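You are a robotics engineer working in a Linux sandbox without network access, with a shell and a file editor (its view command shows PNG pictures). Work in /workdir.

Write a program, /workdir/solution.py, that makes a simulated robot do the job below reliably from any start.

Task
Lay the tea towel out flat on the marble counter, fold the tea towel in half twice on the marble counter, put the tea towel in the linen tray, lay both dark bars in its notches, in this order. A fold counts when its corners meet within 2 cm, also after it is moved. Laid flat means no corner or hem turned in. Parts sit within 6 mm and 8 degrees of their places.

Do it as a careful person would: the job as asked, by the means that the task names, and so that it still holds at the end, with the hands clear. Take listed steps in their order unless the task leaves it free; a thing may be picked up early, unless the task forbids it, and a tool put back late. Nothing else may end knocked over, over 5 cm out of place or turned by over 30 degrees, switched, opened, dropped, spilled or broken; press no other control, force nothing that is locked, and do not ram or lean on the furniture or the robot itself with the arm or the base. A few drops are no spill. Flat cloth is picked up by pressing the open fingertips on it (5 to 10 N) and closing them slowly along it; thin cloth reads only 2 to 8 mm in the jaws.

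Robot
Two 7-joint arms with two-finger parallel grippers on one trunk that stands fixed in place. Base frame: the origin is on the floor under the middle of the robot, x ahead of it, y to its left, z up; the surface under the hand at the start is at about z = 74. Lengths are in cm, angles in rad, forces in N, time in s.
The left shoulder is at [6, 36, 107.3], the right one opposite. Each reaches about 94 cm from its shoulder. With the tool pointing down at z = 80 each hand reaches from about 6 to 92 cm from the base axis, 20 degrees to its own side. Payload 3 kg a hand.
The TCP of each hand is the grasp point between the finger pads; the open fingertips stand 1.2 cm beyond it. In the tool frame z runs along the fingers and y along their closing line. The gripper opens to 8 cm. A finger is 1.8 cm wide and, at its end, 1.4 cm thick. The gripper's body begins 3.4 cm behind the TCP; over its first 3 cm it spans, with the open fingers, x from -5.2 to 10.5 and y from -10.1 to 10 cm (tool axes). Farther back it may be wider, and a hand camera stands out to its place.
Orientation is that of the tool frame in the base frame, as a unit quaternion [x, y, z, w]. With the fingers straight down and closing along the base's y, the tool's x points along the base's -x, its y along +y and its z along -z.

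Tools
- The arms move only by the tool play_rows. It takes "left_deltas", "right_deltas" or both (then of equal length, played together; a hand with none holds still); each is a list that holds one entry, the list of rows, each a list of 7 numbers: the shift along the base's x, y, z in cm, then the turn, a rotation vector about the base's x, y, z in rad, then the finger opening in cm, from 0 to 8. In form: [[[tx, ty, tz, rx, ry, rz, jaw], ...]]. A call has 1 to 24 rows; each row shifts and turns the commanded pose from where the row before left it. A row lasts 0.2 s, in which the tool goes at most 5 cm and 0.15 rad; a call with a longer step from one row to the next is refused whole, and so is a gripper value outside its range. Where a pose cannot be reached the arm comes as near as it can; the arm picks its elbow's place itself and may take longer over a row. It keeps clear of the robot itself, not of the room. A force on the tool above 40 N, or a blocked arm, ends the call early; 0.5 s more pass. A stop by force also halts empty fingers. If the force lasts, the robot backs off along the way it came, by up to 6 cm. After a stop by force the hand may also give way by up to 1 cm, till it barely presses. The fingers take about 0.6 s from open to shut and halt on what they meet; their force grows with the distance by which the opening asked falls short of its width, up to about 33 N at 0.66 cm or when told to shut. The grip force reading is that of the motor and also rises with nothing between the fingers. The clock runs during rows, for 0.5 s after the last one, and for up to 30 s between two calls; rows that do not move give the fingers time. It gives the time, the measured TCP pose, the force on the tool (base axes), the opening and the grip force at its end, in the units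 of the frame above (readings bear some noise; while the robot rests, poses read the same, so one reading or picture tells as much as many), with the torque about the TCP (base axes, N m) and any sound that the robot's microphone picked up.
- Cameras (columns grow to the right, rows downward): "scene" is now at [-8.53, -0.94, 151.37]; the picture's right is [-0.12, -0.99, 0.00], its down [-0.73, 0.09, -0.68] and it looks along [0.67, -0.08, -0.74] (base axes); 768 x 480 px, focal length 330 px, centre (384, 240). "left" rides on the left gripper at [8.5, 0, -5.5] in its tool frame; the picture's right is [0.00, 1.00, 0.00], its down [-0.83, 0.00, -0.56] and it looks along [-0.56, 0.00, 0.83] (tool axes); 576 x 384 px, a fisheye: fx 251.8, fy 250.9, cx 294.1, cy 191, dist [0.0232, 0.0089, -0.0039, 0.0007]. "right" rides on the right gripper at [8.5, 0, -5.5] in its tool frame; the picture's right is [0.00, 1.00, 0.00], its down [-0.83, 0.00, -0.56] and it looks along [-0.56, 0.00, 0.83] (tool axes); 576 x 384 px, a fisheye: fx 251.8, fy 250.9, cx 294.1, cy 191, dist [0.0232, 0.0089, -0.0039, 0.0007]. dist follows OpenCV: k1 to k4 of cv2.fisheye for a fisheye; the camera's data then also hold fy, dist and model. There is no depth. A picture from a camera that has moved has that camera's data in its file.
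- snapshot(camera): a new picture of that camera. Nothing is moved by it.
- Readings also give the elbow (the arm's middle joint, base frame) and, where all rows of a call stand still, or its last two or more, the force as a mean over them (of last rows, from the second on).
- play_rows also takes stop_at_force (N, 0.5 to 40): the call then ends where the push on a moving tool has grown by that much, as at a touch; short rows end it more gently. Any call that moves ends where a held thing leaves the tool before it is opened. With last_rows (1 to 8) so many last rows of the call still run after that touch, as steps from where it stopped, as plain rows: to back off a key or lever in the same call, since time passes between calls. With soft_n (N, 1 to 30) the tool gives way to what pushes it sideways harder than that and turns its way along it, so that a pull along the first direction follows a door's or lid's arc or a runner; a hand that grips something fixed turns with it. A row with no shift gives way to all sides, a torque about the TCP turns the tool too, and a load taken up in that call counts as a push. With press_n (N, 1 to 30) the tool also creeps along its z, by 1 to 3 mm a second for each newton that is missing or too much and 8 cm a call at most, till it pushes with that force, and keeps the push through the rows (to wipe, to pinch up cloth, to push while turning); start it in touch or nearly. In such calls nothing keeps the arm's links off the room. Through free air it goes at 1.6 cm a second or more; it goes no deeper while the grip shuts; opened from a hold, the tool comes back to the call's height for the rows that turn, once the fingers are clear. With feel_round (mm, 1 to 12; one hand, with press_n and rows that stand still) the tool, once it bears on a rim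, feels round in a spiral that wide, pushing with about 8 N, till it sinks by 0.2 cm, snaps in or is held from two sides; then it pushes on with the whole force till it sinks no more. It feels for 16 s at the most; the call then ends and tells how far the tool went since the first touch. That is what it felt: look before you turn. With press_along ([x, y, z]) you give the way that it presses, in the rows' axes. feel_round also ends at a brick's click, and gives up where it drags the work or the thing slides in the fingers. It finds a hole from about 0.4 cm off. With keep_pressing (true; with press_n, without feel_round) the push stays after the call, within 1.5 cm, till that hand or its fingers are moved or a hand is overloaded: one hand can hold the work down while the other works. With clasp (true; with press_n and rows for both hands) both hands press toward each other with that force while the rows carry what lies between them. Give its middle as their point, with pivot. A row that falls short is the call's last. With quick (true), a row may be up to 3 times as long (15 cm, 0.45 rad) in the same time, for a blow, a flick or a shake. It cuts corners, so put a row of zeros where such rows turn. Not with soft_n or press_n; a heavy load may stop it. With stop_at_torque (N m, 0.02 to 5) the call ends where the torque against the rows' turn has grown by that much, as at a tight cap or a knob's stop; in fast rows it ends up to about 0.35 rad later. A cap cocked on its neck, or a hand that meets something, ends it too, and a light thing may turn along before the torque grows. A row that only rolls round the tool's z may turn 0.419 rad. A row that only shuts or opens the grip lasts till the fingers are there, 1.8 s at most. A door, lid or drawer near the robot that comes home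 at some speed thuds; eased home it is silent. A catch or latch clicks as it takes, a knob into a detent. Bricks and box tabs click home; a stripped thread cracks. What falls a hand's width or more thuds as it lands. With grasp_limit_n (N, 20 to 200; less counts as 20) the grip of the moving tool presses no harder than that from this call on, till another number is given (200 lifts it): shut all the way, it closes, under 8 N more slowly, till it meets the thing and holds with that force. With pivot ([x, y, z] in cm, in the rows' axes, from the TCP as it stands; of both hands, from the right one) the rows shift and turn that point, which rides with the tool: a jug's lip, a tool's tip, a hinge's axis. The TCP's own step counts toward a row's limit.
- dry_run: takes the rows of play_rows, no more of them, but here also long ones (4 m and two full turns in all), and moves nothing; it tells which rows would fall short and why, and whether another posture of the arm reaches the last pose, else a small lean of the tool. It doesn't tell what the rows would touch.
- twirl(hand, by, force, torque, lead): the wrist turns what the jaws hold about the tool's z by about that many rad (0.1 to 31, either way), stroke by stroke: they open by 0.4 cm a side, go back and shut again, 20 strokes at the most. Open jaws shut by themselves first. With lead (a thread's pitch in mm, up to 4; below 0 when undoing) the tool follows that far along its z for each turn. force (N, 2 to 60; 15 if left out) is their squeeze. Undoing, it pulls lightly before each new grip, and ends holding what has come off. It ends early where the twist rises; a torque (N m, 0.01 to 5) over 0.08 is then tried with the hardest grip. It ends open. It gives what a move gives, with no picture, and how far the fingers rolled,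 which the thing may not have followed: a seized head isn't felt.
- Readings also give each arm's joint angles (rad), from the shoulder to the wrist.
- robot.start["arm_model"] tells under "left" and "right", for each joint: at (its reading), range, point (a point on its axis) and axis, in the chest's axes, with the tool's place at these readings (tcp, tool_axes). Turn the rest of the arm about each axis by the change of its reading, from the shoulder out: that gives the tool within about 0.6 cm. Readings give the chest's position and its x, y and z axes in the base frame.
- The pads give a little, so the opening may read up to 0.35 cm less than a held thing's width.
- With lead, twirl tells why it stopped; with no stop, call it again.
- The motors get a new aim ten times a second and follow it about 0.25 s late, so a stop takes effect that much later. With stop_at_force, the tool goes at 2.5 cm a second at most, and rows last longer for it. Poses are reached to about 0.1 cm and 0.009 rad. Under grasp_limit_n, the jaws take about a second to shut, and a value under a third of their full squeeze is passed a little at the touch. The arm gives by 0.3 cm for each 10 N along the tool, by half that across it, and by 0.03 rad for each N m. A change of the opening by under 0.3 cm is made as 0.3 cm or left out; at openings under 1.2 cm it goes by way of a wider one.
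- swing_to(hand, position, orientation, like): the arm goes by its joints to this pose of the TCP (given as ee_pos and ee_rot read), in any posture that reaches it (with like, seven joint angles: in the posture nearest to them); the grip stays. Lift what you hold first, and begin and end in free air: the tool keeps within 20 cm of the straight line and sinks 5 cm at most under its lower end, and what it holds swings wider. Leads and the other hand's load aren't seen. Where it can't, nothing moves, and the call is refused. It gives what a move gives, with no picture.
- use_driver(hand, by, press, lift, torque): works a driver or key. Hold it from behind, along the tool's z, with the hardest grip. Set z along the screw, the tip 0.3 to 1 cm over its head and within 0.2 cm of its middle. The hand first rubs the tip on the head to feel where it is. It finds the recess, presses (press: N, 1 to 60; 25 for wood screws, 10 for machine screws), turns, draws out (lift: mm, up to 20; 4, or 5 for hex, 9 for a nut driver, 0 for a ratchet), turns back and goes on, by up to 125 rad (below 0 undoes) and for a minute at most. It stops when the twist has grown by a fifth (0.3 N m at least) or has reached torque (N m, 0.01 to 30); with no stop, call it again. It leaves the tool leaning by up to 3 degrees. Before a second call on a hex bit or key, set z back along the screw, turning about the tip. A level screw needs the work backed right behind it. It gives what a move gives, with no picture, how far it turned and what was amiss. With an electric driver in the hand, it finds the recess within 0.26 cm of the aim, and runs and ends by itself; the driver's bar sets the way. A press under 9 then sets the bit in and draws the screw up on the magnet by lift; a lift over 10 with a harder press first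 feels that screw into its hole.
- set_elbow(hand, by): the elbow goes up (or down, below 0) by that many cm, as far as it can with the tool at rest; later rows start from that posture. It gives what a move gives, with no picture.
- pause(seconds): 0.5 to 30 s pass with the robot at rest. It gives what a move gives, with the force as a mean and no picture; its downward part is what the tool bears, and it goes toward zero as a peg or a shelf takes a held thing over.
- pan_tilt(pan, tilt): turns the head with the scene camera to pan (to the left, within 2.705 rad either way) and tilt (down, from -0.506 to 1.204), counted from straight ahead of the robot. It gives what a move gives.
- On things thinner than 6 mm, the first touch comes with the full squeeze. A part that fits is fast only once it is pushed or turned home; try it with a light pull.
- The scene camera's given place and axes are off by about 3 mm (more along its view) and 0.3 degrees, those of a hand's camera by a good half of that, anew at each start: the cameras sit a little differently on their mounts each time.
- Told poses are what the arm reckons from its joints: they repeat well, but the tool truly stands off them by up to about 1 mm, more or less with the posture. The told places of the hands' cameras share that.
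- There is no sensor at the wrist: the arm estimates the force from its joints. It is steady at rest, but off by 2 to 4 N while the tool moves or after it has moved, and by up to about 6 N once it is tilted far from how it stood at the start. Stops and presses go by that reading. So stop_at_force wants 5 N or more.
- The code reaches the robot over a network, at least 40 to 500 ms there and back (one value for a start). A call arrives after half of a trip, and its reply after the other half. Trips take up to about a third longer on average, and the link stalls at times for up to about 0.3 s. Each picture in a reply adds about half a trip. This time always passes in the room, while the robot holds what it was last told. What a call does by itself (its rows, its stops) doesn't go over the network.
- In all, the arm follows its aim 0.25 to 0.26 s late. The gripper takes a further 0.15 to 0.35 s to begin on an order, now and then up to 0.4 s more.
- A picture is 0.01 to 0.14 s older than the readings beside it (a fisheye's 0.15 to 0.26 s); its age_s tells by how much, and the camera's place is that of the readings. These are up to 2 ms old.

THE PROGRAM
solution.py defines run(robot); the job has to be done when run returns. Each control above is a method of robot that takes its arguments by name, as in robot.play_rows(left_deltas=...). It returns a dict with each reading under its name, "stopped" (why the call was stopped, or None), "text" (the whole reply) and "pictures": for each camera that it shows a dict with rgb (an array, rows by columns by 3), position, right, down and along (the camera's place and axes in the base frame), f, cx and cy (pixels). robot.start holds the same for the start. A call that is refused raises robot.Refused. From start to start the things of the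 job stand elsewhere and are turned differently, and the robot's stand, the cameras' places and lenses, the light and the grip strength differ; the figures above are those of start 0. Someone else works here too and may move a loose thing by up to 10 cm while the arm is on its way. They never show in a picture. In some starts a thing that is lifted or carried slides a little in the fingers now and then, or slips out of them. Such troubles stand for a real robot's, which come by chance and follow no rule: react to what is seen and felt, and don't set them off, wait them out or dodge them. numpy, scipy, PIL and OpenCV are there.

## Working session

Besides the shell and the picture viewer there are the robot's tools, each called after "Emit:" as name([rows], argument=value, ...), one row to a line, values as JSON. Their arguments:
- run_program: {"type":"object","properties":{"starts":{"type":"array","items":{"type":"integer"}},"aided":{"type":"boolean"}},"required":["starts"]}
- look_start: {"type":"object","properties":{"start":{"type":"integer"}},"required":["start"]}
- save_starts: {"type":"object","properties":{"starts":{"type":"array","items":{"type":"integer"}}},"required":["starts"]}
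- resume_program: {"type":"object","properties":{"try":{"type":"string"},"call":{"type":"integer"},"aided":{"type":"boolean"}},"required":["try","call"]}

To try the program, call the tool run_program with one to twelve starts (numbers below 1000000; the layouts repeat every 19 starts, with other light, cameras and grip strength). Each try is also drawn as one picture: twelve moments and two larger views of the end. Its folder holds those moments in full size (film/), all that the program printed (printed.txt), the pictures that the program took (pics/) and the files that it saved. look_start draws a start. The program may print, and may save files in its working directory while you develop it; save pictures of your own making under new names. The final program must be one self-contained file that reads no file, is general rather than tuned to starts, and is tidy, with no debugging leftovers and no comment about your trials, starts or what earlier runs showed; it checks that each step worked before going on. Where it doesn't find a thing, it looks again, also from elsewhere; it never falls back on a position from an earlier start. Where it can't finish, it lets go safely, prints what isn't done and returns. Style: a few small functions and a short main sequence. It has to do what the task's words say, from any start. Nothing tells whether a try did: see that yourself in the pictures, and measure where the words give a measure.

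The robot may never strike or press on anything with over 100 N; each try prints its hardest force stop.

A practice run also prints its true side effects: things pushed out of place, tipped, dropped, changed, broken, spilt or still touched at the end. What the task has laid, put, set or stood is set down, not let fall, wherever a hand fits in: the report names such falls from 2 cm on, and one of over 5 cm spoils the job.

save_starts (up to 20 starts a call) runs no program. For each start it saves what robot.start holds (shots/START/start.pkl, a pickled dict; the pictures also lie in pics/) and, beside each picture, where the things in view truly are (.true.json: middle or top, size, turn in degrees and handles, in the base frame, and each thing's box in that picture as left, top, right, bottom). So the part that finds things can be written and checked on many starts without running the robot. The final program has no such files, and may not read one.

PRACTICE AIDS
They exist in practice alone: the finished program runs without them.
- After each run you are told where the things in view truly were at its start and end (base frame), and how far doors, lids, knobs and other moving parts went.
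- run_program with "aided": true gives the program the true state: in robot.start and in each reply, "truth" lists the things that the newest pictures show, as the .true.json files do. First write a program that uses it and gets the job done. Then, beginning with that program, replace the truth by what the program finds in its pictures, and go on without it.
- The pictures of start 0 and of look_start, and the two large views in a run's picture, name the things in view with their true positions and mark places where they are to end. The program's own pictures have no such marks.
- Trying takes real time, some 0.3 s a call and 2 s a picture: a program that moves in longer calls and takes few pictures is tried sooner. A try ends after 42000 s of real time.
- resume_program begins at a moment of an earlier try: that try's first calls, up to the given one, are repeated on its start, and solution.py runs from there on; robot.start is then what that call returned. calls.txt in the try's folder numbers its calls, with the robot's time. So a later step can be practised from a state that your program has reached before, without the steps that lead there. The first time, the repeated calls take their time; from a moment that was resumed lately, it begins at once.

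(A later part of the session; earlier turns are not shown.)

```bash
cd /workdir && sed -n 521,1010p solution.py
```

```text
def over_tray(bar, tray):
    return outside(bar.at + np.outer(np.linspace(-0.5, 0.5, 13) * BAR[0], way(bar.angle)), tray, TRAY).min() < 0


def notch_lines(tray):
    """The poses that bars have in the far and in the near pair of notches."""
    return [Pose(tray.at + end * NOTCH * way(tray.angle), tray.angle + 90) for end in (1, -1)]


def profile(pic, line, along, z, aside=0.0):
    """Brightness, redness and yellowness along a level line."""
    across = np.multiply.outer(aside + np.linspace(-0.35, 0.35, 5), way(line.angle + 90))
    level = line.at + np.multiply.outer(along, way(line.angle)) + across[:, None]
    return np.mean(colours(pic, np.dstack([level, np.full(level.shape[:2], z)]))[:3], 1)


def bar_lies_in(pic, line):
    light, red, yellow = profile(pic, line, np.arange(-7, 7, 0.1), NOTCH_FLOOR + BAR[1], 0.3)
    return np.mean((yellow > 0.15) & (red > yellow - 0.1) & (light < -0.55)) > 0.6


def bar_shift(pic, line):
    """How far the middle of a bar in its notches lies from the middle between the tray's walls."""
    along = np.arange(-17, 17, 0.05)

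    def middle(inside, length):
        steps = np.gradient(ndimage.gaussian_filter1d(inside, 3))
        score = np.where(np.abs(along - along[:, None] - length) < 0.8, steps[:, None] - steps, 0)
        return along[list(np.unravel_index(score.argmax(), score.shape))].mean()

    seen = profile(pic, line, along, NOTCH_FLOOR + BAR[1])
    light, red, _ = seen - np.median(seen[:, np.abs(along) < 7], 1, keepdims=True)
    walls = sum(profile(pic, line, along, RIM, aside)[1:].sum(0) for aside in (-2.5, 2.5))
    return middle(-np.minimum(np.hypot(light, 2 * red), 0.8), BAR[0]) - middle(np.minimum(walls, 1.2), TRAY[1])


# ---------------------------------------------------------------- moving

def pose(at, z, yaw, lean=0.0, pitch=0.0):
    """A hand's pose: it faces the heading yaw; its fingers point down, but to the right by lean and ahead by pitch."""
    return np.array([at[0], at[1], z, yaw, lean, pitch], float)


def raised(spot, z):
    return pose(spot, z, *spot[3:])


def reach(hand, at):
    return np.linalg.norm(at[:2] - SHOULDER[hand][:2])


def wrist_turn(hand, yaw):
    """The heading as it lies within the hand's turning range."""
    return (yaw - MID_YAW[hand] + 180) % 360 - 180 + MID_YAW[hand]


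Edge = namedtuple("Edge", "at along inward dip", defaults=[0.0])


def over(hand, edge, z):
    """The pose over a point of an edge, with the jaws across it and tilted down outside it by its dip."""
    return pose(edge.at, z, wrist_turn(hand, heading(edge.along)), -edge.dip * left_of(edge.along) @ edge.inward)


def orientation(hand, spot):
    """The tool's orientation for a pose, tipped outward where the arm is too short for it and inward where cramped."""
    out, angles = spot[:3] - SHOULDER[hand], np.arange(-40, 80) * 0.015
    turn = Rotation.from_euler("xyz", [-spot[4], -spot[5], spot[3]], degrees=True) * DOWN
    tips = Rotation.from_rotvec(np.outer(angles, unit([out[1], -out[0], 0]))) * turn
    fingers = tips.apply([0, 0, 1])
    wrist = out - 20.7 * fingers
    along = (wrist * fingers).sum(1)
    stretch = np.hypot(along, np.linalg.norm(wrist - along[:, None] * fingers, axis=1) - 8.8)
    strain = np.abs(stretch - np.clip(stretch, 27, 70))
    return tips[int(np.argmin(strain + 0.5 * np.abs(angles)))]


class Arms:
    """Both arms and the cameras."""

    def __init__(self, robot):
        self.robot, self.state = robot, dict(robot.start)
        self.jaw = {hand: self.opening(hand) for hand in HANDS}
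        self.white = {}

    def at(self, hand):
        return np.array(self.state[hand + "_ee_pos"], float)

    def turn(self, hand):
        return Rotation.from_quat(self.state[hand + "_ee_rot"])

    def here(self, hand, z=None):
        """The upright pose nearest to the hand's, at height z if that is given."""
        q = (self.turn(hand) * DOWN.inv()).as_quat()
        yaw = wrist_turn(hand, np.degrees(2 * np.arctan2(q[2], q[3])))
        return pose(self.at(hand), z or self.at(hand)[2], yaw)

    def aloft(self, hand, z):
        """The upright pose over the hand, at height z or more."""
        x, y, height, yaw = self.here(hand)[:4]
        return pose((max(x, NEAREST), y), max(z, height), yaw)

    def opening(self, hand):
        return min(self.state[hand + "_opening"], 8.0)

    def holds(self, hand):
        return self.jaw[hand] == 0 and self.opening(hand) > 0.06

    def play(self, rows, **options):
        """Play rows for one or both hands and tell whether they were cut short."""
        for first in range(0, max(map(len, rows.values()), default=0), 24):
            deltas = {hand + "_deltas": [np.asarray(r[first:first + 24], float).tolist()] for hand, r in rows.items()}
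            try:
                self.state.update(self.robot.play_rows(**deltas, **options))
            except self.robot.Refused as refusal:
                raise Trouble(f"a move was refused: {refusal}") from refusal
            if self.state["stopped"]:
                return True
        return False

    def leg(self, hand, start, turn, end, count):
        """The rows that take a hand from a pose, held at the given turn, to another."""
        extra = (turn * orientation(hand, start).inv()).as_rotvec()
        turns = Rotation.concatenate([Rotation.from_rotvec(extra * (1 - s)) * orientation(hand, start + (end - start) * s)
                                      for s in np.linspace(0, 1, count + 1)])
        shift = np.tile((end - start)[:3] / count, (count, 1))
        return np.c_[shift, (turns[1:] * turns[:-1].inv()).as_rotvec(), np.full(count, self.jaw[hand])]

    def rows(self, paths, step):
        """The rows that take the hands through their lists of poses together."""
        rows, starts = {hand: [] for hand in paths}, {hand: (self.here(hand), self.turn(hand)) for hand in paths}
        for ends in zip(*paths.values()):
            count, excess = 1, 2
            while excess > 1 and count < 200:
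                legs = {hand: self.leg(hand, *starts[hand], end, count) for hand, end in zip(paths, ends)}
                excess = max(np.linalg.norm(leg[:, :6].reshape(-1, 2, 3) / [[step], [0.145]], axis=2).max()
                             for leg in legs.values())
                count = int(np.ceil(count * excess))
            for hand, end in zip(paths, ends):
                rows[hand] += list(legs[hand])
                starts[hand] = end, orientation(hand, end)
        return rows

    def move(self, step=4.8, **paths):
        """Move the hands through their lists of poses, by at most step in a row."""
        laden = [hand for hand in paths if self.holds(hand)]
        if self.play(self.rows(paths, step)):
            raise Trouble(self.state["stopped"].split(";")[0])
        for hand, path in paths.items():
            if np.linalg.norm(self.at(hand) - path[-1][:3]) > 1.5:
                raise Trouble(f"the {hand} hand did not get where it was sent")
            if hand in laden and not self.holds(hand):
                raise Trouble(f"the {hand} hand has lost what it held")

    def feel(self, force, step=0.5, **paths):
        """Move slowly and tell whether a push of that force ended the move."""
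        return self.play(self.rows(paths, step), stop_at_force=force)

    def shift(self, **ways):
        """Shift the hands as they are turned."""
        count = 1 + int(max(map(np.linalg.norm, ways.values())) / 2.5)
        self.play({hand: [[*np.divide(by, count), 0, 0, 0, self.jaw[hand]]] * count for hand, by in ways.items()})

    def grip(self, width, *hands):
        self.jaw.update(dict.fromkeys(hands, width))
        self.shift(**dict.fromkeys(hands, (0, 0, 0)))

    def still(self, hand):
        """Rows that give a push the time to build up."""
        return [[0] * 6 + [self.jaw[hand]]] * 4

    def press(self, force, **steps):
        """Bear down on what lies under the fingertips, then go on through rows while pressing.

        The push is lighter near the shoulder, where the arm is stiff and a sliding fingertip judders.
        """
        if min(reach(hand, self.at(hand)) for hand in steps) < CRAMPED - 3:
            force = min(force, 6)
        self.play({hand: self.still(hand) + rows for hand, rows in steps.items()}, press_n=force)

    def touch_down(self, **spots):
        """Bring the hands to just over their poses, or to whatever the fingertips meet first."""
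        self.move(**{hand: [raised(spot, max(self.at(hand)[2] - 4, 80.5)), raised(spot, 80.5)]
                     for hand, spot in spots.items()})
        self.feel(10, **{hand: [raised(spot, spot[2] + 0.8)] for hand, spot in spots.items()})

    def pinch(self, width, **edges):
        """Press the open fingertips on the cloth and close them along it, farther in if they catch nothing.

        One finger sweeps an edge inward against the other. Where an edge has no inward, both close alike.
        """
        widths, step = np.linspace(width, 1.4, round((width - 1.4) / 0.6) + 1, retstep=True)
        for beyond, dip in ((2, 0), (1.3, 2), (-0.3, 0)):
            self.jaw.update(dict.fromkeys(edges, width))
            self.touch_down(**{hand: over(hand, Edge(at + (width / 2 - beyond) * inward, along, inward,
                                                     max(dip, least)), TOUCH)
                               for hand, (at, along, inward, least) in edges.items()})
            self.press(PUSH, **{hand: [[*edge.inward * -step / 2, 0, 0, 0, 0, w] for w in widths[1:]]
                                for hand, edge in edges.items()})
            self.grip(0, *edges)
            edges = {hand: edge for hand, edge in edges.items() if not self.holds(hand)}
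            if not edges:
                return
        raise Trouble("the pinch caught no cloth")

    def rise(self, *hands, z=88):
        self.move(**{hand: [self.here(hand, max(81.5, self.at(hand)[2])), self.aloft(hand, z)] for hand in hands})

    def release(self, width, *hands):
        self.grip(width, *hands)
        self.rise(*hands)

    def stroke(self, force, width, **paths):
        """Press the fingertips on something at the first of some poses and slide it through the others."""
        self.grip(width, *paths)
        self.move(**{hand: [raised(path[0], 88)] for hand, path in paths.items()})
        self.touch_down(**{hand: path[0] for hand, path in paths.items()})
        self.press(force, **self.rows({hand: [raised(spot, self.at(hand)[2]) for spot in path[1:]]
                                       for hand, path in paths.items()}, 0.6))
        self.rise(*paths)

    def untwist(self, hand):
        """Bring an arm whose joints have wandered back to its plain posture, with the hand where it is."""
        if abs(self.state[hand + "_joint angles"][2]) > 0.8:
            with suppress(self.robot.Refused):
                self.state.update(self.robot.swing_to(hand=hand, position=self.at(hand).tolist(), like=POSTURE,
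                                                      orientation=self.turn(hand).as_quat().tolist()))

    def attempts(self, count):
        """Count attempts for as long as there is time for them."""
        return takewhile(lambda _: self.state["t"] < PATIENCE, range(count))

    def rest(self, seconds):
        self.state.update(self.robot.pause(seconds=seconds))

    def look(self, camera):
        pic = self.robot.snapshot(camera=camera)["pictures"][camera]
        if camera not in self.white:
            self.white[camera] = marble_white(pic["rgb"])
        return balanced(pic, self.white[camera])


# ---------------------------------------------------------------- finding the way about

Site = namedtuple("Site", "front left back lane")


def first_sight(arms):
    for tilt in (0.85, 0.7, 1.0, 0.85):
        counter = find_counter(arms.look("scene"))
        if counter:
            return counter
        arms.robot.pan_tilt(pan=0, tilt=tilt)
    raise Trouble("the marble counter does not show")


def look_with_both(arms, x, y, z):
    arms.move(left=[pose((x, y + 22), z, 0)], right=[pose((x, y - 22), z, 0)])
    arms.rest(0.5)
    return [arms.look(hand) for hand in HANDS]


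def survey(arms):
    """The marble's edges, how far back it is free, and the y of the middle of the towel's place."""
    rough = first_sight(arms)
    fronts = [seen.front for seen in map(find_counter, look_with_both(arms, rough.front + 11, rough.left - 50, 107))
              if seen and abs(seen.front - rough.front - 1.5) < 2.5]
    counter = Counter(max(fronts, default=rough.front + 1.5) + 0.25, rough.left)
    card = find_card(look_with_both(arms, counter.front + 23, counter.left - 46, 116), counter)
    lane = np.clip(counter.left - 34, 8, 21)
    back = min([counter.front + 45] + [x for x, y in card if y > lane - 24])
    return Site(*counter, max(back, counter.front + 30), lane)


def parked(site, hand):
    return pose((site.front + 10, site.lane + {"left": 26, "right": -44}[hand]), 104, 0)


def see_cloth(arms, site, hand, z=TOP + 0.1):
    cloth = Cloth(arms.look(hand), site, z)
    if cloth.mask.sum() < 60 * cloth.res ** 2:
        raise Trouble("the towel does not show")
    return cloth


def view(arms, site, hand, at, height, z=TOP + 0.1):
    """The towel at the level z, as one hand's camera sees it from over a place."""
    arms.jaw[hand] = 1.5
    arms.move(**{hand: [pose((max(at[0], NEAREST), at[1]), height, 0)]})
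    return see_cloth(arms, site, hand, z)


def overview(arms, site):
    """The towel as seen from over its place, or else from over the tray."""
    arms.move(right=[parked(site, "right")])
    with suppress(Trouble):
        cloth = view(arms, site, "left", (site.front + 12, site.lane + 2), 107)
        if cloth.points(cloth.mask)[:, 1].mean() > site.lane - 28:
            return cloth
    arms.move(left=[parked(site, "left")])
    return view(arms, site, "right", (site.front + 12, site.lane - 44), 107)


def abreast(y, span, *points):
    """Paths for both hands, facing each other, through points (x, z) or (x, z, tilt of the fingers toward the robot)."""
    return {hand: [pose((x, y + side * span / 2), z, -90 * side, side * sum(tilt)) for x, z, *tilt in points]
            for hand, side in SIDE.items()}


def put_down(arms, site):
    """Lift what cloth the hands hold clear of the counter's edge, lower it on to the counter and take them away."""
    apart = arms.at("left") - arms.at("right")
    if np.linalg.norm(apart) < 22:
        arms.grip(4, "left")
        arms.shift(left=[*14 * unit(apart[:2]), 3])
    laden = [hand for hand in HANDS if arms.holds(hand) and (arms.at(hand)[2] > 80 or arms.at(hand)[0] < site.front)]
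    idle = [hand for hand in HANDS if hand not in laden]
    if idle:
        with suppress(Trouble):
            arms.release(4, *idle)
            arms.move(**{hand: [parked(site, hand)] for hand in idle})
    if laden:
        high, paths = 128 if idle else 110, {}
        shift = site.lane - np.mean([arms.at(hand)[1] - 6 * SIDE[hand] for hand in laden])
        for hand in laden:
            x, y, _, yaw = arms.aloft(hand, high)[:4]
            paths[hand] = [pose((min(x, site.front + 28), y), high, yaw),
                           *(pose((site.front + 16, y + shift), z, yaw) for z in (high, 81))]
        with suppress(Trouble):
            arms.move(step=3, **paths)
        with suppress(Trouble):
            arms.release(4, *laden)


# ---------------------------------------------------------------- spreading the towel

def slide(arms, force, width, **ways):
    """Press on the cloth at one point and slide it to another.

    Near the shoulder the wrist is bent, so that it does not judder.
    """
    pitch = {hand: np.clip(2.5 * (min(reach(hand, at) for at in points) - 48), -20, 0) for hand, points in ways.items()}
    arms.stroke(force, width, **{hand: [pose(at, TOUCH, 0, 0, pitch[hand]) for at in points]
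                                 for hand, points in ways.items()})


def long_edge(corner):
    """The point of the long hem that is pinched to hold a corner."""
    across = left_of(corner.long)
    return Edge(corner.at + INSET * corner.long, corner.long, across * np.sign(across @ corner.short))


def handed(corner, hand):
    """The corner with that hem taken as its long one which the hand would hold at the front of the flat towel."""
    if (left_of(corner.long) @ corner.short > 0) == (hand == "left"):
        return corner
    return corner._replace(long=corner.short, short=corner.long)


def can_pinch(site, hand, corner):
    spot = over(hand, long_edge(handed(corner, hand)), TOUCH)
    return (reach(hand, spot) < 80 and abs(spot[3] - MID_YAW[hand]) < 155
            and site.front - 1.5 < spot[0] < site.back - 9)


def draw_in(arms, site, hand, corner):
    """Slide a corner inward if it lies too near the shoulder or the counter's edge to be pinched."""
    edge = long_edge(corner)
    lack = site.front + 0.3 - (edge.at - 2 * edge.inward)[0]
    shift = (lack + 1.5) * way(0) * (lack > 0)
    while reach(hand, edge.at + shift) < CRAMPED:
        shift += 2 * way(-50 * SIDE[hand])
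    if shift.any():
        x, y = corner.at + 5 * unit(corner.long + corner.short)
        at = np.array([max(x, site.front + 2), y])
        slide(arms, PUSH, 0, **{hand: (at, at + shift)})
    return corner._replace(at=corner.at + shift)


def pinch_corner(arms, site, hand, corner):
    """Hover over a corner and pinch it if it lies open in a close picture; tell whether it did."""
    corner = draw_in(arms, site, hand, handed(corner, hand))
    arms.jaw[hand] = 6
    arms.move(**{hand: [over(hand, long_edge(corner), z) for z in (max(arms.at(hand)[2] - 8, 88), 87)]})
    for again in (handed(c, hand) for c in find_corners(Cloth(arms.look(hand), site), CLEAR)):
        if np.linalg.norm(again.at - corner.at) < 4 and again.long @ corner.long > 0.7:
            arms.pinch(4.8, **{hand: long_edge(again)})
            return True
    return False


def pinch_tip(arms, hand, cloth, outward):
    """Pinch the part of the towel that stands out farthest in a direction, from its sides so that it gets no dog-ear.

    Far from the shoulder, where the hand leans outward, the jaws close across the arm so that both fingers touch.
    """
    tip = tip_of(cloth, outward)[0]
    along = heading(outward if reach(hand, tip) < REACH + 2 else tip - SHOULDER[hand][:2])
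    edge = Edge(tip, way(MID_YAW[hand] + (along - MID_YAW[hand] + 90) % 180 - 90), np.zeros(2))
    arms.move(**{hand: [over(hand, edge, max(arms.at(hand)[2] - 8, 92))]})
    arms.pinch(5.4, **{hand: edge})


def pinch_flap(arms, site, cloth):
    """Pinch one of the narrowest tips of the towel's outline with the left hand."""
    tips = [(outward, *tip_of(cloth, outward)) for outward in map(way, range(0, 360, 15))]
    tips = [(area * np.random.uniform(1, 1.5), outward) for outward, (x, y), area in tips
            if site.front + 3 < x < site.back - 9 and site.lane - 24 < y < site.left - 3]
    if not tips:
        return fetch_towel(arms, site, cloth)
    pinch_tip(arms, "left", cloth, min(tips, key=lambda tip: tip[0])[1])


def fetch_towel(arms, site, cloth):
    """Pinch a towel that has strayed from its place anywhere, to bring it back."""
    points = cloth.points(~cloth.grown(~cloth.mask, 3) & (cloth.x > site.front + 1))
    if not len(points):
        raise Trouble("the towel is out of reach")
    at = points[np.argmin(np.linalg.norm(points - points.mean(0) - np.random.normal(0, 2, 2), axis=1))]
    hand = "left" if at[1] > site.lane - 20 else "right"
    arms.move(**{other: [pose((max(at[0], NEAREST), at[1]), 100, 0) if other == hand else parked(site, other)]
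                 for other in HANDS})
    arms.pinch(6, **{hand: Edge(at, way(0), np.zeros(2))})
    arms.rise(hand)
    raise Trouble("the towel has to come back to its place")


def trail(arms, site, path):
    """Hang the towel from the left hand and draw it along the counter, so that its lowest corner trails behind.

    The path holds points (y, z), with y counted from where it ends. The towel hangs free at the second one.
    """
    x = site.front + 13
    end = min(site.left - 4, site.lane + 28, np.sqrt(REACH ** 2 - x ** 2) - 3)
    spots = [pose((x, end + y), z, -90) for y, z in path]
    arms.move(left=[pose((x, arms.at("left")[1]), 104, arms.here("left")[3]), *spots[:2]],
              right=[parked(site, "right")] * 3)
    arms.rest(1)
    arms.move(step=3, left=spots[2:])


def pinch_tail(arms, site):
    """Trail the towel, lower down if it hangs short, and pinch its end with the right hand."""
    for path in (((-39, 138), (-54, 136), (-50, 132), (-21, 122), (0, 101)),
                 ((-25, 118), (-40, 114), (-37, 107), (-18, 94), (0, 80))):
        trail(arms, site, path)
        head = arms.at("left")[1]
        for _ in range(3):
            with suppress(Trouble):
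                cloth = view(arms, site, "right", (site.front + 11, head - 42), 102)
                if head - tip_of(cloth, way(-90))[0][1] < 19:
                    break
                pinch_tip(arms, "right", cloth, way(-90))
                return arms.rise("right", z=82)
    raise Trouble("the towel does not trail")


def lay_diagonal(arms, site):
    """Stretch the towel, held by opposite corners, and lay it as a triangle whose free corners point at the robot."""
    y = min(site.lane + 29, site.left - 5) - 25
    span = np.clip(np.linalg.norm(arms.at("left") - arms.at("right")), 27.5, 46)
    near, far = site.front - 3, min(site.front + 30, site.back - 7)
    tilt = max(3 * (NEAREST - 2 - near), 0)
    arms.move(**abreast(y, span, (site.front + 10, 108), (near, 106, tilt)))
    arms.feel(8, **abreast(y, 51, (near, 106, tilt)))
    if not all(map(arms.holds, HANDS)):
        raise Trouble("a corner has slipped out")
    span = arms.at("left")[1] - arms.at("right")[1] - 2
    arms.move(step=2.5, **abreast(y, span, (near, 100, tilt), (near + 7, 96, tilt / 2), (far, 84)))
    arms.release(4, "right")


def pinch_mate(arms, site):
    """Pinch the triangle's free corner that shares a long hem with the one in the left hand, if it lies on top."""
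    held = arms.at("left")[:2]
    cloth = view(arms, site, "right", (site.front + 9, held[1] - 36), 101)
    for corner in (handed(c, "right") for c in find_corners(cloth, CLEAR)):
        hem = held - corner.at
        if (SHORT + 0.5 < np.linalg.norm(hem) < LONG + 1 and hem[0] > 7 and unit(hem) @ corner.long > 0.8
                and can_pinch(site, "right", corner) and lies_on_top(cloth, corner)):
            return pinch_corner(arms, site, "right", corner)
    return False


def lay_flat(arms, site):
    """Hang the towel by its long hem and lay it down toward the robot."""
    arms.rise(*HANDS, z=84)
    arms.move(**abreast(site.lane, 35, (site.front + 14, 115)))
    arms.feel(10, **abreast(site.lane, SPAN, (site.front + 14, 115)))
```

```bash
cd /workdir && sed -n 1011,1480p solution.py
```

```text
    span = arms.at("left")[1] - arms.at("right")[1]
    if span < 38:
        raise Trouble("the hands hold no long hem")
    x = min(np.clip(site.back + 2.5, site.front + 37.5, site.front + 42), FARTHEST)
    tilt = np.interp(x, (FARTHEST - 6, FARTHEST), (-10, -25))
    arms.move(step=3, **abreast(site.lane, span, (x, 113, tilt), (x, 110.5, tilt)))
    arms.rest(1.5)
    arms.move(step=3.5, **abreast(site.lane, span, (x - 8, 105.5, tilt), (x - 33.5, 79.8),
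                                  (min(x - 33.5, front_line(site) + 4), 79.8)))
    arms.release(5, *HANDS)


def front_line(site):
    """The x at which the spread towel's near hem belongs: behind the counter's edge if there is room for that."""
    return np.clip(site.back - SHORT - 0.5, site.front - 2.5, max(site.front + 1.5, NEAREST - 2))


def slide_sheet(arms, site, points, x):
    """Press on the spread towel at two points and slide them till they lie abreast at x."""
    goals = np.c_[[x, x], site.lane + np.array([0.5, -0.5]) * np.linalg.norm(points[0] - points[1])]
    slide(arms, PUSH, 8, **dict(zip(HANDS, zip(points, goals))))


def smooth(arms, site, sheet):
    """Slide the towel till its near hem hangs over the counter's edge and falls open, and draw it back."""
    x, hem = max(site.front + 2, NEAREST), site.front - 7
    slide_sheet(arms, site, sheet.at([14, -14], [x - hem - SHORT / 2] * 2), x)
    depth = min(30, site.back - 5 - front_line(site))
    slide_sheet(arms, site, np.array([(hem + depth, site.lane + y) for y in (14, -14)]), front_line(site) + depth)


def stroke_hem(arms, site, sheet, end, shift):
    """Stroke out both corners of the near (-1) or the far (1) hem, each while the other hand holds the hem down."""
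    at = lambda p, inset: np.maximum(sheet.at(p, end * (SHORT / 2 - inset)) + shift, (site.front + 0.5, -np.inf))
    for (hand, side), other in zip(SIDE.items(), reversed(HANDS)):
        hold = pose(at(-12 * side, 3), TOUCH, 0)
        arms.move(**{hand: [pose(at(16 * side, 3), 88, 0)], other: [raised(hold, 88)]})
        arms.touch_down(**{other: hold})
        arms.press(PUSH, **{other: arms.still(other)})
        for inset in (3.5, 1):
            slide(arms, LIGHT, 0, **{hand: (at(16 * side, inset), at(LONG / 2 * side, inset))})
        arms.rise(other)


def iron(arms, site, sheet):
    """Stroke the kinks out of the corners; for the far ones the towel is slid toward the robot and back."""
    shift = way(0) * (site.front - 7 - sheet_corners(sheet)[:2, 0].mean())
    near, far = (sheet.at([14, -14], [q, q]) for q in (max(NEAREST - site.front, 2) + 7 - SHORT / 2, 9))
    stroke_hem(arms, site, sheet, -1, 0)
    slide(arms, PUSH, 8, **dict(zip(HANDS, zip(near, near + shift))))
    stroke_hem(arms, site, sheet, 1, shift)
    slide(arms, PUSH, 8, **dict(zip(HANDS, zip(far + shift, far))))


def square_up(arms, site, sheet):
    """Slide the spread towel on to its place."""
    depth = 9 if sheet_corners(sheet)[:2, 0].mean() > front_line(site) + 2 else min(28, site.back - 6 - front_line(site))
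    slide_sheet(arms, site, sheet.at([14, -14], [depth - SHORT / 2] * 2), front_line(site) + depth + 0.5)


def unskew(arms, site, sheet, by):
    """Stretch the spread towel's shorter diagonal, so that its far hem goes so far to the left."""
    depth = min(SHORT - 4, site.back - 6 - sheet_corners(sheet)[:2, 0].mean())
    left, right = sheet.at([LONG / 2 - 4, 4 - LONG / 2], np.array([depth, 4])[::1 if by > 0 else -1] - SHORT / 2)
    pull = (0.5 + 0.5 * abs(by)) * unit(left - right)
    slide(arms, PUSH, 0, left=(left, left + pull), right=(right, right - pull))


def spread_by_corner(arms, site, cloth):
    """From one corner, get the one opposite, then the other end of its long hem, and lay the towel down.

    Where a corner does not show, the towel is left stretched out, which brings others to light.
    """
    corners = [c for c in find_corners(cloth, CLEAR + 0.02) if can_pinch(site, "left", c) and c.at[1] > site.lane - 20]
    corners.sort(key=lambda c: c.misfit + 0.02 * (handed(c, "left") is not c) + 0.002 * (c.at[0] - c.at[1])
                 + 0.004 * max(CRAMPED - reach("left", c.at), 0))
    corners[1:] = [c for c in corners[1:] if reach("left", c.at) > CRAMPED - 3]
    arms.move(right=[arms.aloft("right", 95), parked(site, "right")])
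    by_corner = any(pinch_corner(arms, site, "left", corner) for corner in corners[:3])
    if not by_corner:
        pinch_flap(arms, site, overview(arms, site))
    pinch_tail(arms, site)
    lay_diagonal(arms, site)
    if by_corner and pinch_mate(arms, site):
        lay_flat(arms, site)
    else:
        arms.release(4, "left")


def in_place(site, sheet):
    near = sheet_corners(sheet)[:2]
    behind = near[:, 0] - front_line(site)
    return -1.8 < behind.min() and behind.max() < 7 and np.ptp(behind) < 5 and abs(near[:, 1].mean() - site.lane) < 6


def spread(arms, site):
    """Lay the towel out flat, and give how it lies."""
    remedies = pulls = 0
    squeezed = max(front_line(site) + SHORT - site.back, 0)
    for done in arms.attempts(ROUNDS):
        cloth, sheet = overview(arms, site), None
        for hand in HANDS:
            arms.untwist(hand)
        with suppress(Trouble):
            sheet = fit_sheet(cloth, site)
        allowed = 1 + min(0.08 * done, 0.2) + 0.25 * (remedies > 1) + 0.25 * squeezed
        uneven = unevenness(cloth, sheet, site.front + 0.5, pulls) if sheet else np.inf
        try:
            if not sheet or sheet.misfit > 0.14 or (uneven > allowed and remedies > 1):
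                remedies = pulls = 0
                spread_by_corner(arms, site, cloth)
            elif uneven > allowed:
                remedies, pulls = remedies + 1, 0
                (iron if remedies > 1 and uneven < 2.5 and site.front > NEAREST else smooth)(arms, site, sheet)
            elif not in_place(site, sheet):
                square_up(arms, site, sheet)
            elif abs(lacking_skew(sheet)) > 0.5 and pulls < 2:
                pulls += 1
                unskew(arms, site, sheet, lacking_skew(sheet))
            else:
                return sheet
        except Trouble as trouble:
            print("Spreading the towel again:", trouble)
            put_down(arms, site)
    raise Trouble("the towel is not laid flat")


# ---------------------------------------------------------------- folding

def hem_middle(sheet, side):
    """Where the left (1) or the right (-1) short hem is pinched for the first fold."""
    at, behind = sheet.at([side * (LONG / 2 - 2.5)] * 2, np.array([0, 4]) + 0.22 * side + 0.06)
    return Edge(at, -side * left_of(unit(behind - at)), np.zeros(2))


def fold_once(arms, site, sheet):
    """Lift the towel by the middles of its short hems and lay it down doubled, with its open side to the robot.

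    Its hems come up over the counter's edge, which keeps their corners from turning under.
    """
    arms.jaw.update(left=4.8, right=4.8)
    arms.move(**{hand: [over(hand, hem_middle(sheet, side), z) for z in (92, 88)] for hand, side in SIDE.items()})
    arms.pinch(4.8, **{hand: hem_middle(fit_end(Cloth(arms.look(hand), site), sheet, side), side)
                       for hand, side in SIDE.items()})
    left, right = arms.at("left"), arms.at("right")
    span, edge, x = np.linalg.norm(left - right), site.front, site.front + 20.5
    arms.move(step=3, **abreast(site.lane, span, ((left[0] + right[0]) / 2, 94), (edge - 4, 94)))
    arms.rest(1)
    arms.move(step=2.5, **abreast(site.lane, span, (edge - 4, 89.5), (edge + 3, 89.5), (edge + 10, 87, 10),
                                  (x - 6, 81, 25), (x - 3.5, 77.7, 25), (x, 77.6, 25)))


def swing_path(left, right, shift):
    """The way from the fold's left end round the front to its right end, which it misses by a shift."""
    middle, half = (left + right) / 2, np.linalg.norm(left - right) / 2
    arc = ((0, 0.975, 5, 10), (25, 0.9, 8, 2), (60, 0.85, 10, 0), (110, 0.85, 10, -4), (140, 0.9, 8, -14),
           (160, 0.965, 5.5, -21), (179, 1.015, 3.8, -25))
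    return [pose(middle + share * half * way(90 + turn) + shift * min(turn / 160, 1), TOP + height, turn - 90, lean)
            for turn, share, height, lean in arc]


def see_corners(arms, site, z):
    """A plan of the place where the corners are to meet, taken while the left hand holds the towel."""
    with suppress(Trouble):
        arms.move(right=[pose((max(site.front + 6, NEAREST), site.lane - 36), 97, 0)])
    cloth = see_cloth(arms, site, "right", z)
    arms.move(right=[parked(site, "right")])
    return cloth


def with_mate(corner, fold):
    """A corner, and the one that is as much too short as it is too long for a fold held at that place."""
    return np.array([corner, (2 * (fold[0] - DROP) - corner[0], corner[1])])


def fold_again(arms, site, reds, slack):
    """Let go of the fold's right end and swing its left end on to it, once more if it lands well off.

    Tell whether the corners meet within the slack. If they do not, this fold is opened again.
    """
    left, right = arms.at("left")[:2], arms.at("right")[:2]
    arms.release(6, "right")
    lower = with_mate(outermost(see_corners(arms, site, TOP + 0.3)) + 0.2, right)
    shift, back = np.array([0.1, -0.9]), []
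    for _ in range(2):
        path = swing_path(left, right, shift)
        arms.move(step=2.5, left=back + path[3 * bool(back):])
        cloth = see_corners(arms, site, TOP + 0.8)
        top = fit_top(cloth, reds, outermost(cloth))
        upper = with_mate(top.at(LONG / 2, SHORT / 2), arms.at("left") + CREEP)
        meet = top.misfit < 0.075 and pdist(np.vstack([lower, upper, outermost(cloth) + CREEP])).max() < slack
        miss = lower.mean(0) - upper.mean(0)
        if meet or np.linalg.norm(miss) < 0.9:
            break
        shift, back = shift + np.clip(0.85 * miss, -1.5, 1.5), path[-2:1:-1]
    if not meet:
        arms.move(step=2.5, left=path[-2::-1] + [pose(left, TOP + 3.8, -90, 25)])
    arms.release(6, "left")
    return meet


def unfold(arms, site, reds):
    """Pinch the once folded towel's top layer by its corners and lay the towel out again."""
    top = fit_flap(overview(arms, site), reds)
    edges = {hand: Edge(top.at(side * (LONG / 2 - INSET), 3 - SHORT / 2), way(-90 * side), np.zeros(2))
             for hand, side in SIDE.items()}
    arms.move(**{hand: [over(hand, edge, 92)] for hand, edge in edges.items()})
    arms.pinch(4.2, **edges)
    lay_flat(arms, site)


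# ---------------------------------------------------------------- into the tray

def see_pack(arms, site, hand, at, inward, z=TOP + 0.7):
    """A plan of the twice folded towel and its corners, as seen looking inward from its short open end."""
    cloth = view(arms, site, hand, at, z + 24, z)
    return cloth, check_size(in_order(outline(cloth, site.front + 0.9), inward), SHORT / 2, LONG / 2, 2.5)


def pat(arms, hand, quad, z):
    """Press the tips of the folded towel's open corners flat, where they lie at the level z."""
    inward = unit(quad[2] - quad[0])
    arms.stroke(PUSH, 0, **{hand: [pose(quad[0] + 1.2 * inward, TOUCH + z - TOP, heading(inward) - 90 * SIDE[hand])]})


def see_tray(arms, site, looks=0):
    """The tray's pose and the picture that shows it, from other places after many looks."""
    arms.jaw["right"] = 8
    for x, y in np.roll([(11, -86), (11, -78), (11, -94), (20, -86)], -max(looks - 4, 0), 0):
        arms.move(right=[pose((site.front + x, site.left + y), 106, 0)])
        pic = arms.look("right")
        for tray in find_boxes(pic, site, TRAY_BOX):
            return tray, pic
    raise Trouble("the tray does not show")


def slide_to_edge(arms, site, quad, overhang):
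    """Turn and slide the folded towel till its open corner stands out over the counter's edge; give its corners."""
    goal = np.array([site.front - overhang - 0.3, site.lane - 9])
    for slack in (0.6, 0.6, 0.7, 0.9):
        corner, inward = quad[0], unit(quad[2] - quad[0])
        turn = heading(inward) / 2
        if abs(corner[0] - site.front + overhang) < slack and abs(turn) < 7 * slack:
            return quad
        arms.stroke(8, 8, left=(pose(corner + 12 * inward, TOUCH, turn), pose(goal + 12 * way(0), TOUCH, -turn)))
        _, quad = see_pack(arms, site, "left", goal + 14 * way(0), way(DIAGONAL))
    raise Trouble("the towel does not slide to the edge")


def scoop_pose(site, y, back, down, width):
    """The pose with the lower fingertip so far back and down from the counter's edge, and the upper one over the cloth.

    The hand lies as flat as the trunk lets it.
    """
    lean = np.clip(3.5 * (site.front - max(back, 1.9) - 18), 25, 65)
    fingers, upward = way(lean - 90), way(lean)
    tip = np.array([site.front - back, TOP - min(down, max(width * upward[1] - 2.1, 0.3))])
    x, z = tip - 1.2 * fingers + width / 2 * upward
    return pose((x, y), z, 90, lean)


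def take_corners(arms, site, y):
    """Scoop the overhanging corners up with the lower finger, and lift the towel if the grip has all four."""
    scoop = np.array([(1.0, 4.4, 8), (1.1, 3.4, 7), (1.5, 2.3, 6), (1.9, 1.3, 5), (1.9, 0.5, 4),
                      (1.2, 0.3, 3.4), (0.6, 0.2, 2.8), (0.6, 0, 2), (0.6, -0.1, 1.4)])
    entry, path = scoop_pose(site, y, 4.5, 4.4, 8), [scoop_pose(site, y, *row) for row in scoop]
    at = lambda x, z, lean: pose((site.front + x, y), z, 90, lean)
    arms.jaw["right"] = 8
    arms.move(left=[parked(site, "left")] * 2, right=[at(8, 94, 0), raised(entry, 82)])
    arms.move(step=2, right=[entry, path[0]])
    arms.play({"right": np.c_[np.diff(path, axis=0)[:, :3], np.zeros((len(path) - 1, 3)), scoop[1:, 2]]})
    arms.grip(0, "right")
    if arms.opening("right") < 0.37:
        arms.grip(4, "right")
        arms.move(step=2, right=[raised(entry, 82)])
        arms.move(right=[at(8, 94, 0), parked(site, "right")])
        return False
    arms.move(step=2.5, right=[at(0, 81, path[0][4] - 10), at(5, 93, 20), at(14, 104, 0)])
    return True


def put_in_tray(arms, site):
    """Lift the folded towel by its corners and lay it down along its diagonal, into a near corner of the tray."""
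    _, quad = see_pack(arms, site, "left", (site.front + 12, site.lane - 11), way(90))
    pat(arms, "left", quad, TOP + 0.3)
    for overhang in (4, 5, 4):
        quad = slide_to_edge(arms, site, quad, overhang)
        tray, _ = see_tray(arms, site)
        if take_corners(arms, site, quad[0, 1]):
            break
    else:
        raise Trouble("the grip misses the corners")
    toward = tray.angle - DIAGONAL
    at = lambda ahead, aside, z, lean=0: pose(tray.at + ahead * way(toward) + aside * way(toward + 90),
                                              z, toward + 90, lean)
    arms.move(step=3, right=[at(15.5, 0, 105.5)])
    arms.rest(1)
    arms.move(step=2, right=[at(15, 0, 102), at(15, 0, 99), at(11.5, -1.5, 93),
                             at(3.5, -3.5, 86), at(-3.5, -2.5, 82, 15)])
    arms.feel(10, right=[at(-9, -0.5, 79.4, 20)])
    arms.release(4, "right")


def check_stowed(arms, site):
    """Make sure that the towel lies neatly folded in the tray, and pat its corners down."""
    tray, _ = see_tray(arms, site)
    cloth, quad = see_pack(arms, site, "right", tray.at - (2, 0), way(tray.angle), TOP + 1.5)
    if np.linalg.norm(quad.mean(0) - tray.at) > 3.5 or fit_pack(cloth, quad).misfit > 0.09:
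        raise Trouble("the towel does not lie neatly in the tray")
    pat(arms, "right", quad, TOP + 1.1)


def stow_towel(arms, site):
    """Spread the towel, fold it twice and put it in the tray, starting over where a step goes wrong."""
    for done in arms.attempts(TRIES):
        try:
            sheet = spread(arms, site)
            fold_once(arms, site, sheet)
            if fold_again(arms, site, sheet.reds, 1.75 + 0.05 * done):
                put_in_tray(arms, site)
                return check_stowed(arms, site)
            print("Opening the towel again: its corners do not meet")
            unfold(arms, site, sheet.reds)
        except Trouble as trouble:
            print("Starting over with the towel:", trouble)
            put_down(arms, site)
    raise Trouble("the towel is not folded and in the tray, and no bar is laid")


# ---------------------------------------------------------------- the bars

def over_bar(bar, z):
    return pose(bar.at, z, bar.angle)


def slid(bar, by):
    return Pose(bar.at + by * way(bar.angle), bar.angle)


def take_bar(arms, bar, bottom):
    """Grip a bar and lift it, after another look from close by if it lies on the counter."""
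    arms.jaw["right"] = 3.1
    if bottom == TOP:
        arms.move(right=[pose(bar.at + 4 * way(bar.angle - 90), 88, bar.angle - 90)])
        bar = fit_box(arms.look("right"), bar_box(bottom), bar)
        if not bar:
            raise Trouble("the bar is no longer where it was")
    spot = over_bar(bar, bottom + GRIP_HEIGHT)
    arms.move(right=[raised(spot, 86), raised(spot, max(79.5, spot[2] + 3))])
    if arms.feel(10, 0.3, right=[spot]) and arms.at("right")[2] > spot[2] + 0.6:
        raise Trouble("something is in the fingers' way")
    arms.grip(0, "right")
    if abs(arms.opening("right") - BAR[1]) > 0.4:
        raise Trouble("the grip missed the bar")
    arms.move(step=2.5, right=[raised(spot, spot[2] + 6)])


def seat_bar(arms, line):
    """Lower the held bar into a pair of notches, feeling for them where it comes down on the rim."""
    seated, clear = NOTCH_FLOOR + GRIP_HEIGHT, RIM + GRIP_HEIGHT + 1.2
    wiggle = [[*way(line.angle + 90) * 0.15 * x, 0, 0, 0, 0.02 * turn, 0]
              for x, turn in ((1, 0), (-2, 0), (1, 0), (0, 1), (0, -1), (0, -1), (0, 1))]
    for miss in (0, 0.35, -0.35, 0.7, -0.7, 0):
        spot = over_bar(line._replace(at=line.at + miss * way(line.angle - 90)), clear)
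        height = max(clear, arms.at("right")[2])
        arms.move(step=3, right=[arms.here("right", height), raised(spot, height), spot])
        if not arms.feel(6, right=[raised(spot, seated - 0.8)]):
            break
        if arms.at("right")[2] > seated + 0.35:
            arms.press(7, right=wiggle)
        if arms.at("right")[2] < seated + 0.8:
            return
    raise Trouble("the bar does not find the notches")


def move_bar(arms, bar, bottom, line):
    """Bring a bar into a pair of notches, or else set it down on what lies under it."""
    try:
        take_bar(arms, bar, bottom)
        seat_bar(arms, line)
    except Trouble as trouble:
        print("Laying a bar again:", trouble)
        if arms.holds("right"):
            arms.feel(10, right=[arms.here("right", TOUCH)])
    arms.release(3.1, "right")


def underside(arms, bar):
    """Touch the top of a bar that lies on the tray, and give the height of its underside."""
    arms.grip(0.1, "right")
    arms.move(right=[over_bar(bar, 88), over_bar(bar, 83)])
    touched = arms.feel(8, 0.3, right=[over_bar(bar, TOUCH + 2.5)])
    bottom = arms.at("right")[2] - TOUCH + TOP - BAR[1]
    arms.rise("right")
    if not touched:
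        raise Trouble("no bar is felt where one shows")
    return bottom


def mend_bar(arms, site, rough, bottom, line):
    """Bring a bar that lies awry on the tray into a pair of notches.

    It is looked at end on, in case it leans, and gripped where no wall is under the fingers.
    """
    arms.jaw["right"] = 8
    arms.move(right=[over_bar(slid(rough, -5), 104)])
    for bar in find_raised_bars(arms.look("right"), site, bottom):
        if abs((bar.at - rough.at) @ way(rough.angle + 90)) < 4:
            room = {by: abs(abs((slid(bar, by).at - line.at) @ way(line.angle)) - WALL) for by in (0, -2.5, 2.5)}
            by = 0 if room[0] > 2.5 else max(room, key=room.get)
            return move_bar(arms, slid(bar, by), bottom, slid(line, by))
    raise Trouble("a bar does not show where it is felt")


def fetch_bar(arms, site, pic, tray, line):
    """Bring a bar that lies in no notch toward the given ones: one that fell on the tray, or the nearest loose one."""
    filled = [notches for notches in notch_lines(tray) if bar_lies_in(pic, notches)]
    loose = [bar for bar in find_boxes(pic, site, bar_box(TOP)) if not over_tray(bar, tray)]
    for bar in find_raised_bars(pic, site, NOTCH_FLOOR) if len(filled + loose) < 2 else []:
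        if over_tray(bar, tray) and all(np.linalg.norm(bar.at - notches.at) > 3 for notches in filled):
            return mend_bar(arms, site, bar, underside(arms, bar), line)
    if not loose:
        raise Trouble("a bar does not show")
    bar, *others = sorted(loose, key=lambda bar: bar.at[0])
    if outside(bar.at, tray, TRAY) < 3.9 or any(outside(bar.at, other, BAR) < 3 for other in others):
        return arms.stroke(5, 8, right=[pose(bar.at + (0, y), TOUCH + BAR[1], bar.angle - 90) for y in (0, 19)])
    return move_bar(arms, bar, TOP, line)


def sits_well(arms, site, line):
    """Feel whether a bar is down in its notches and look whether it is on their middle; lay it again if it is not."""
    bottom = underside(arms, line)
    if abs(bottom - NOTCH_FLOOR) > 0.4:
        mend_bar(arms, site, line, bottom, line)
        return False
    arms.jaw["right"] = 8
    arms.move(right=[pose(line.at + 3 * way(line.angle - 90), 90, line.angle - 90)])
    shift = bar_shift(arms.look("right"), line)
    if abs(shift) > 0.45:
        move_bar(arms, slid(line, shift), NOTCH_FLOOR, line)
    return abs(shift) <= 0.45


def lay_bars(arms, site):
    """Lay a bar in each pair of notches, looking after each one."""
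    for done in range(ROUNDS):
        tray, pic = see_tray(arms, site, done)
        empty = [line for line in notch_lines(tray) if not bar_lies_in(pic, line)]
        try:
            if empty:
                fetch_bar(arms, site, pic, tray, empty[0])
            elif all(sits_well(arms, site, line) for line in notch_lines(tray)):
                return
        except Trouble as trouble:
            print("Looking at the bars again:", trouble)
    raise Trouble("the bars are not both in their notches")


def run(robot):
    arms = Arms(robot)
    try:
        site = survey(arms)
        stow_towel(arms, site)
        lay_bars(arms, site)
        print("The towel lies folded in the tray, under both bars.")
    except Trouble as trouble:
        print("Not done:", trouble)
        with suppress(Trouble):
            arms.release(4, *HANDS)
```

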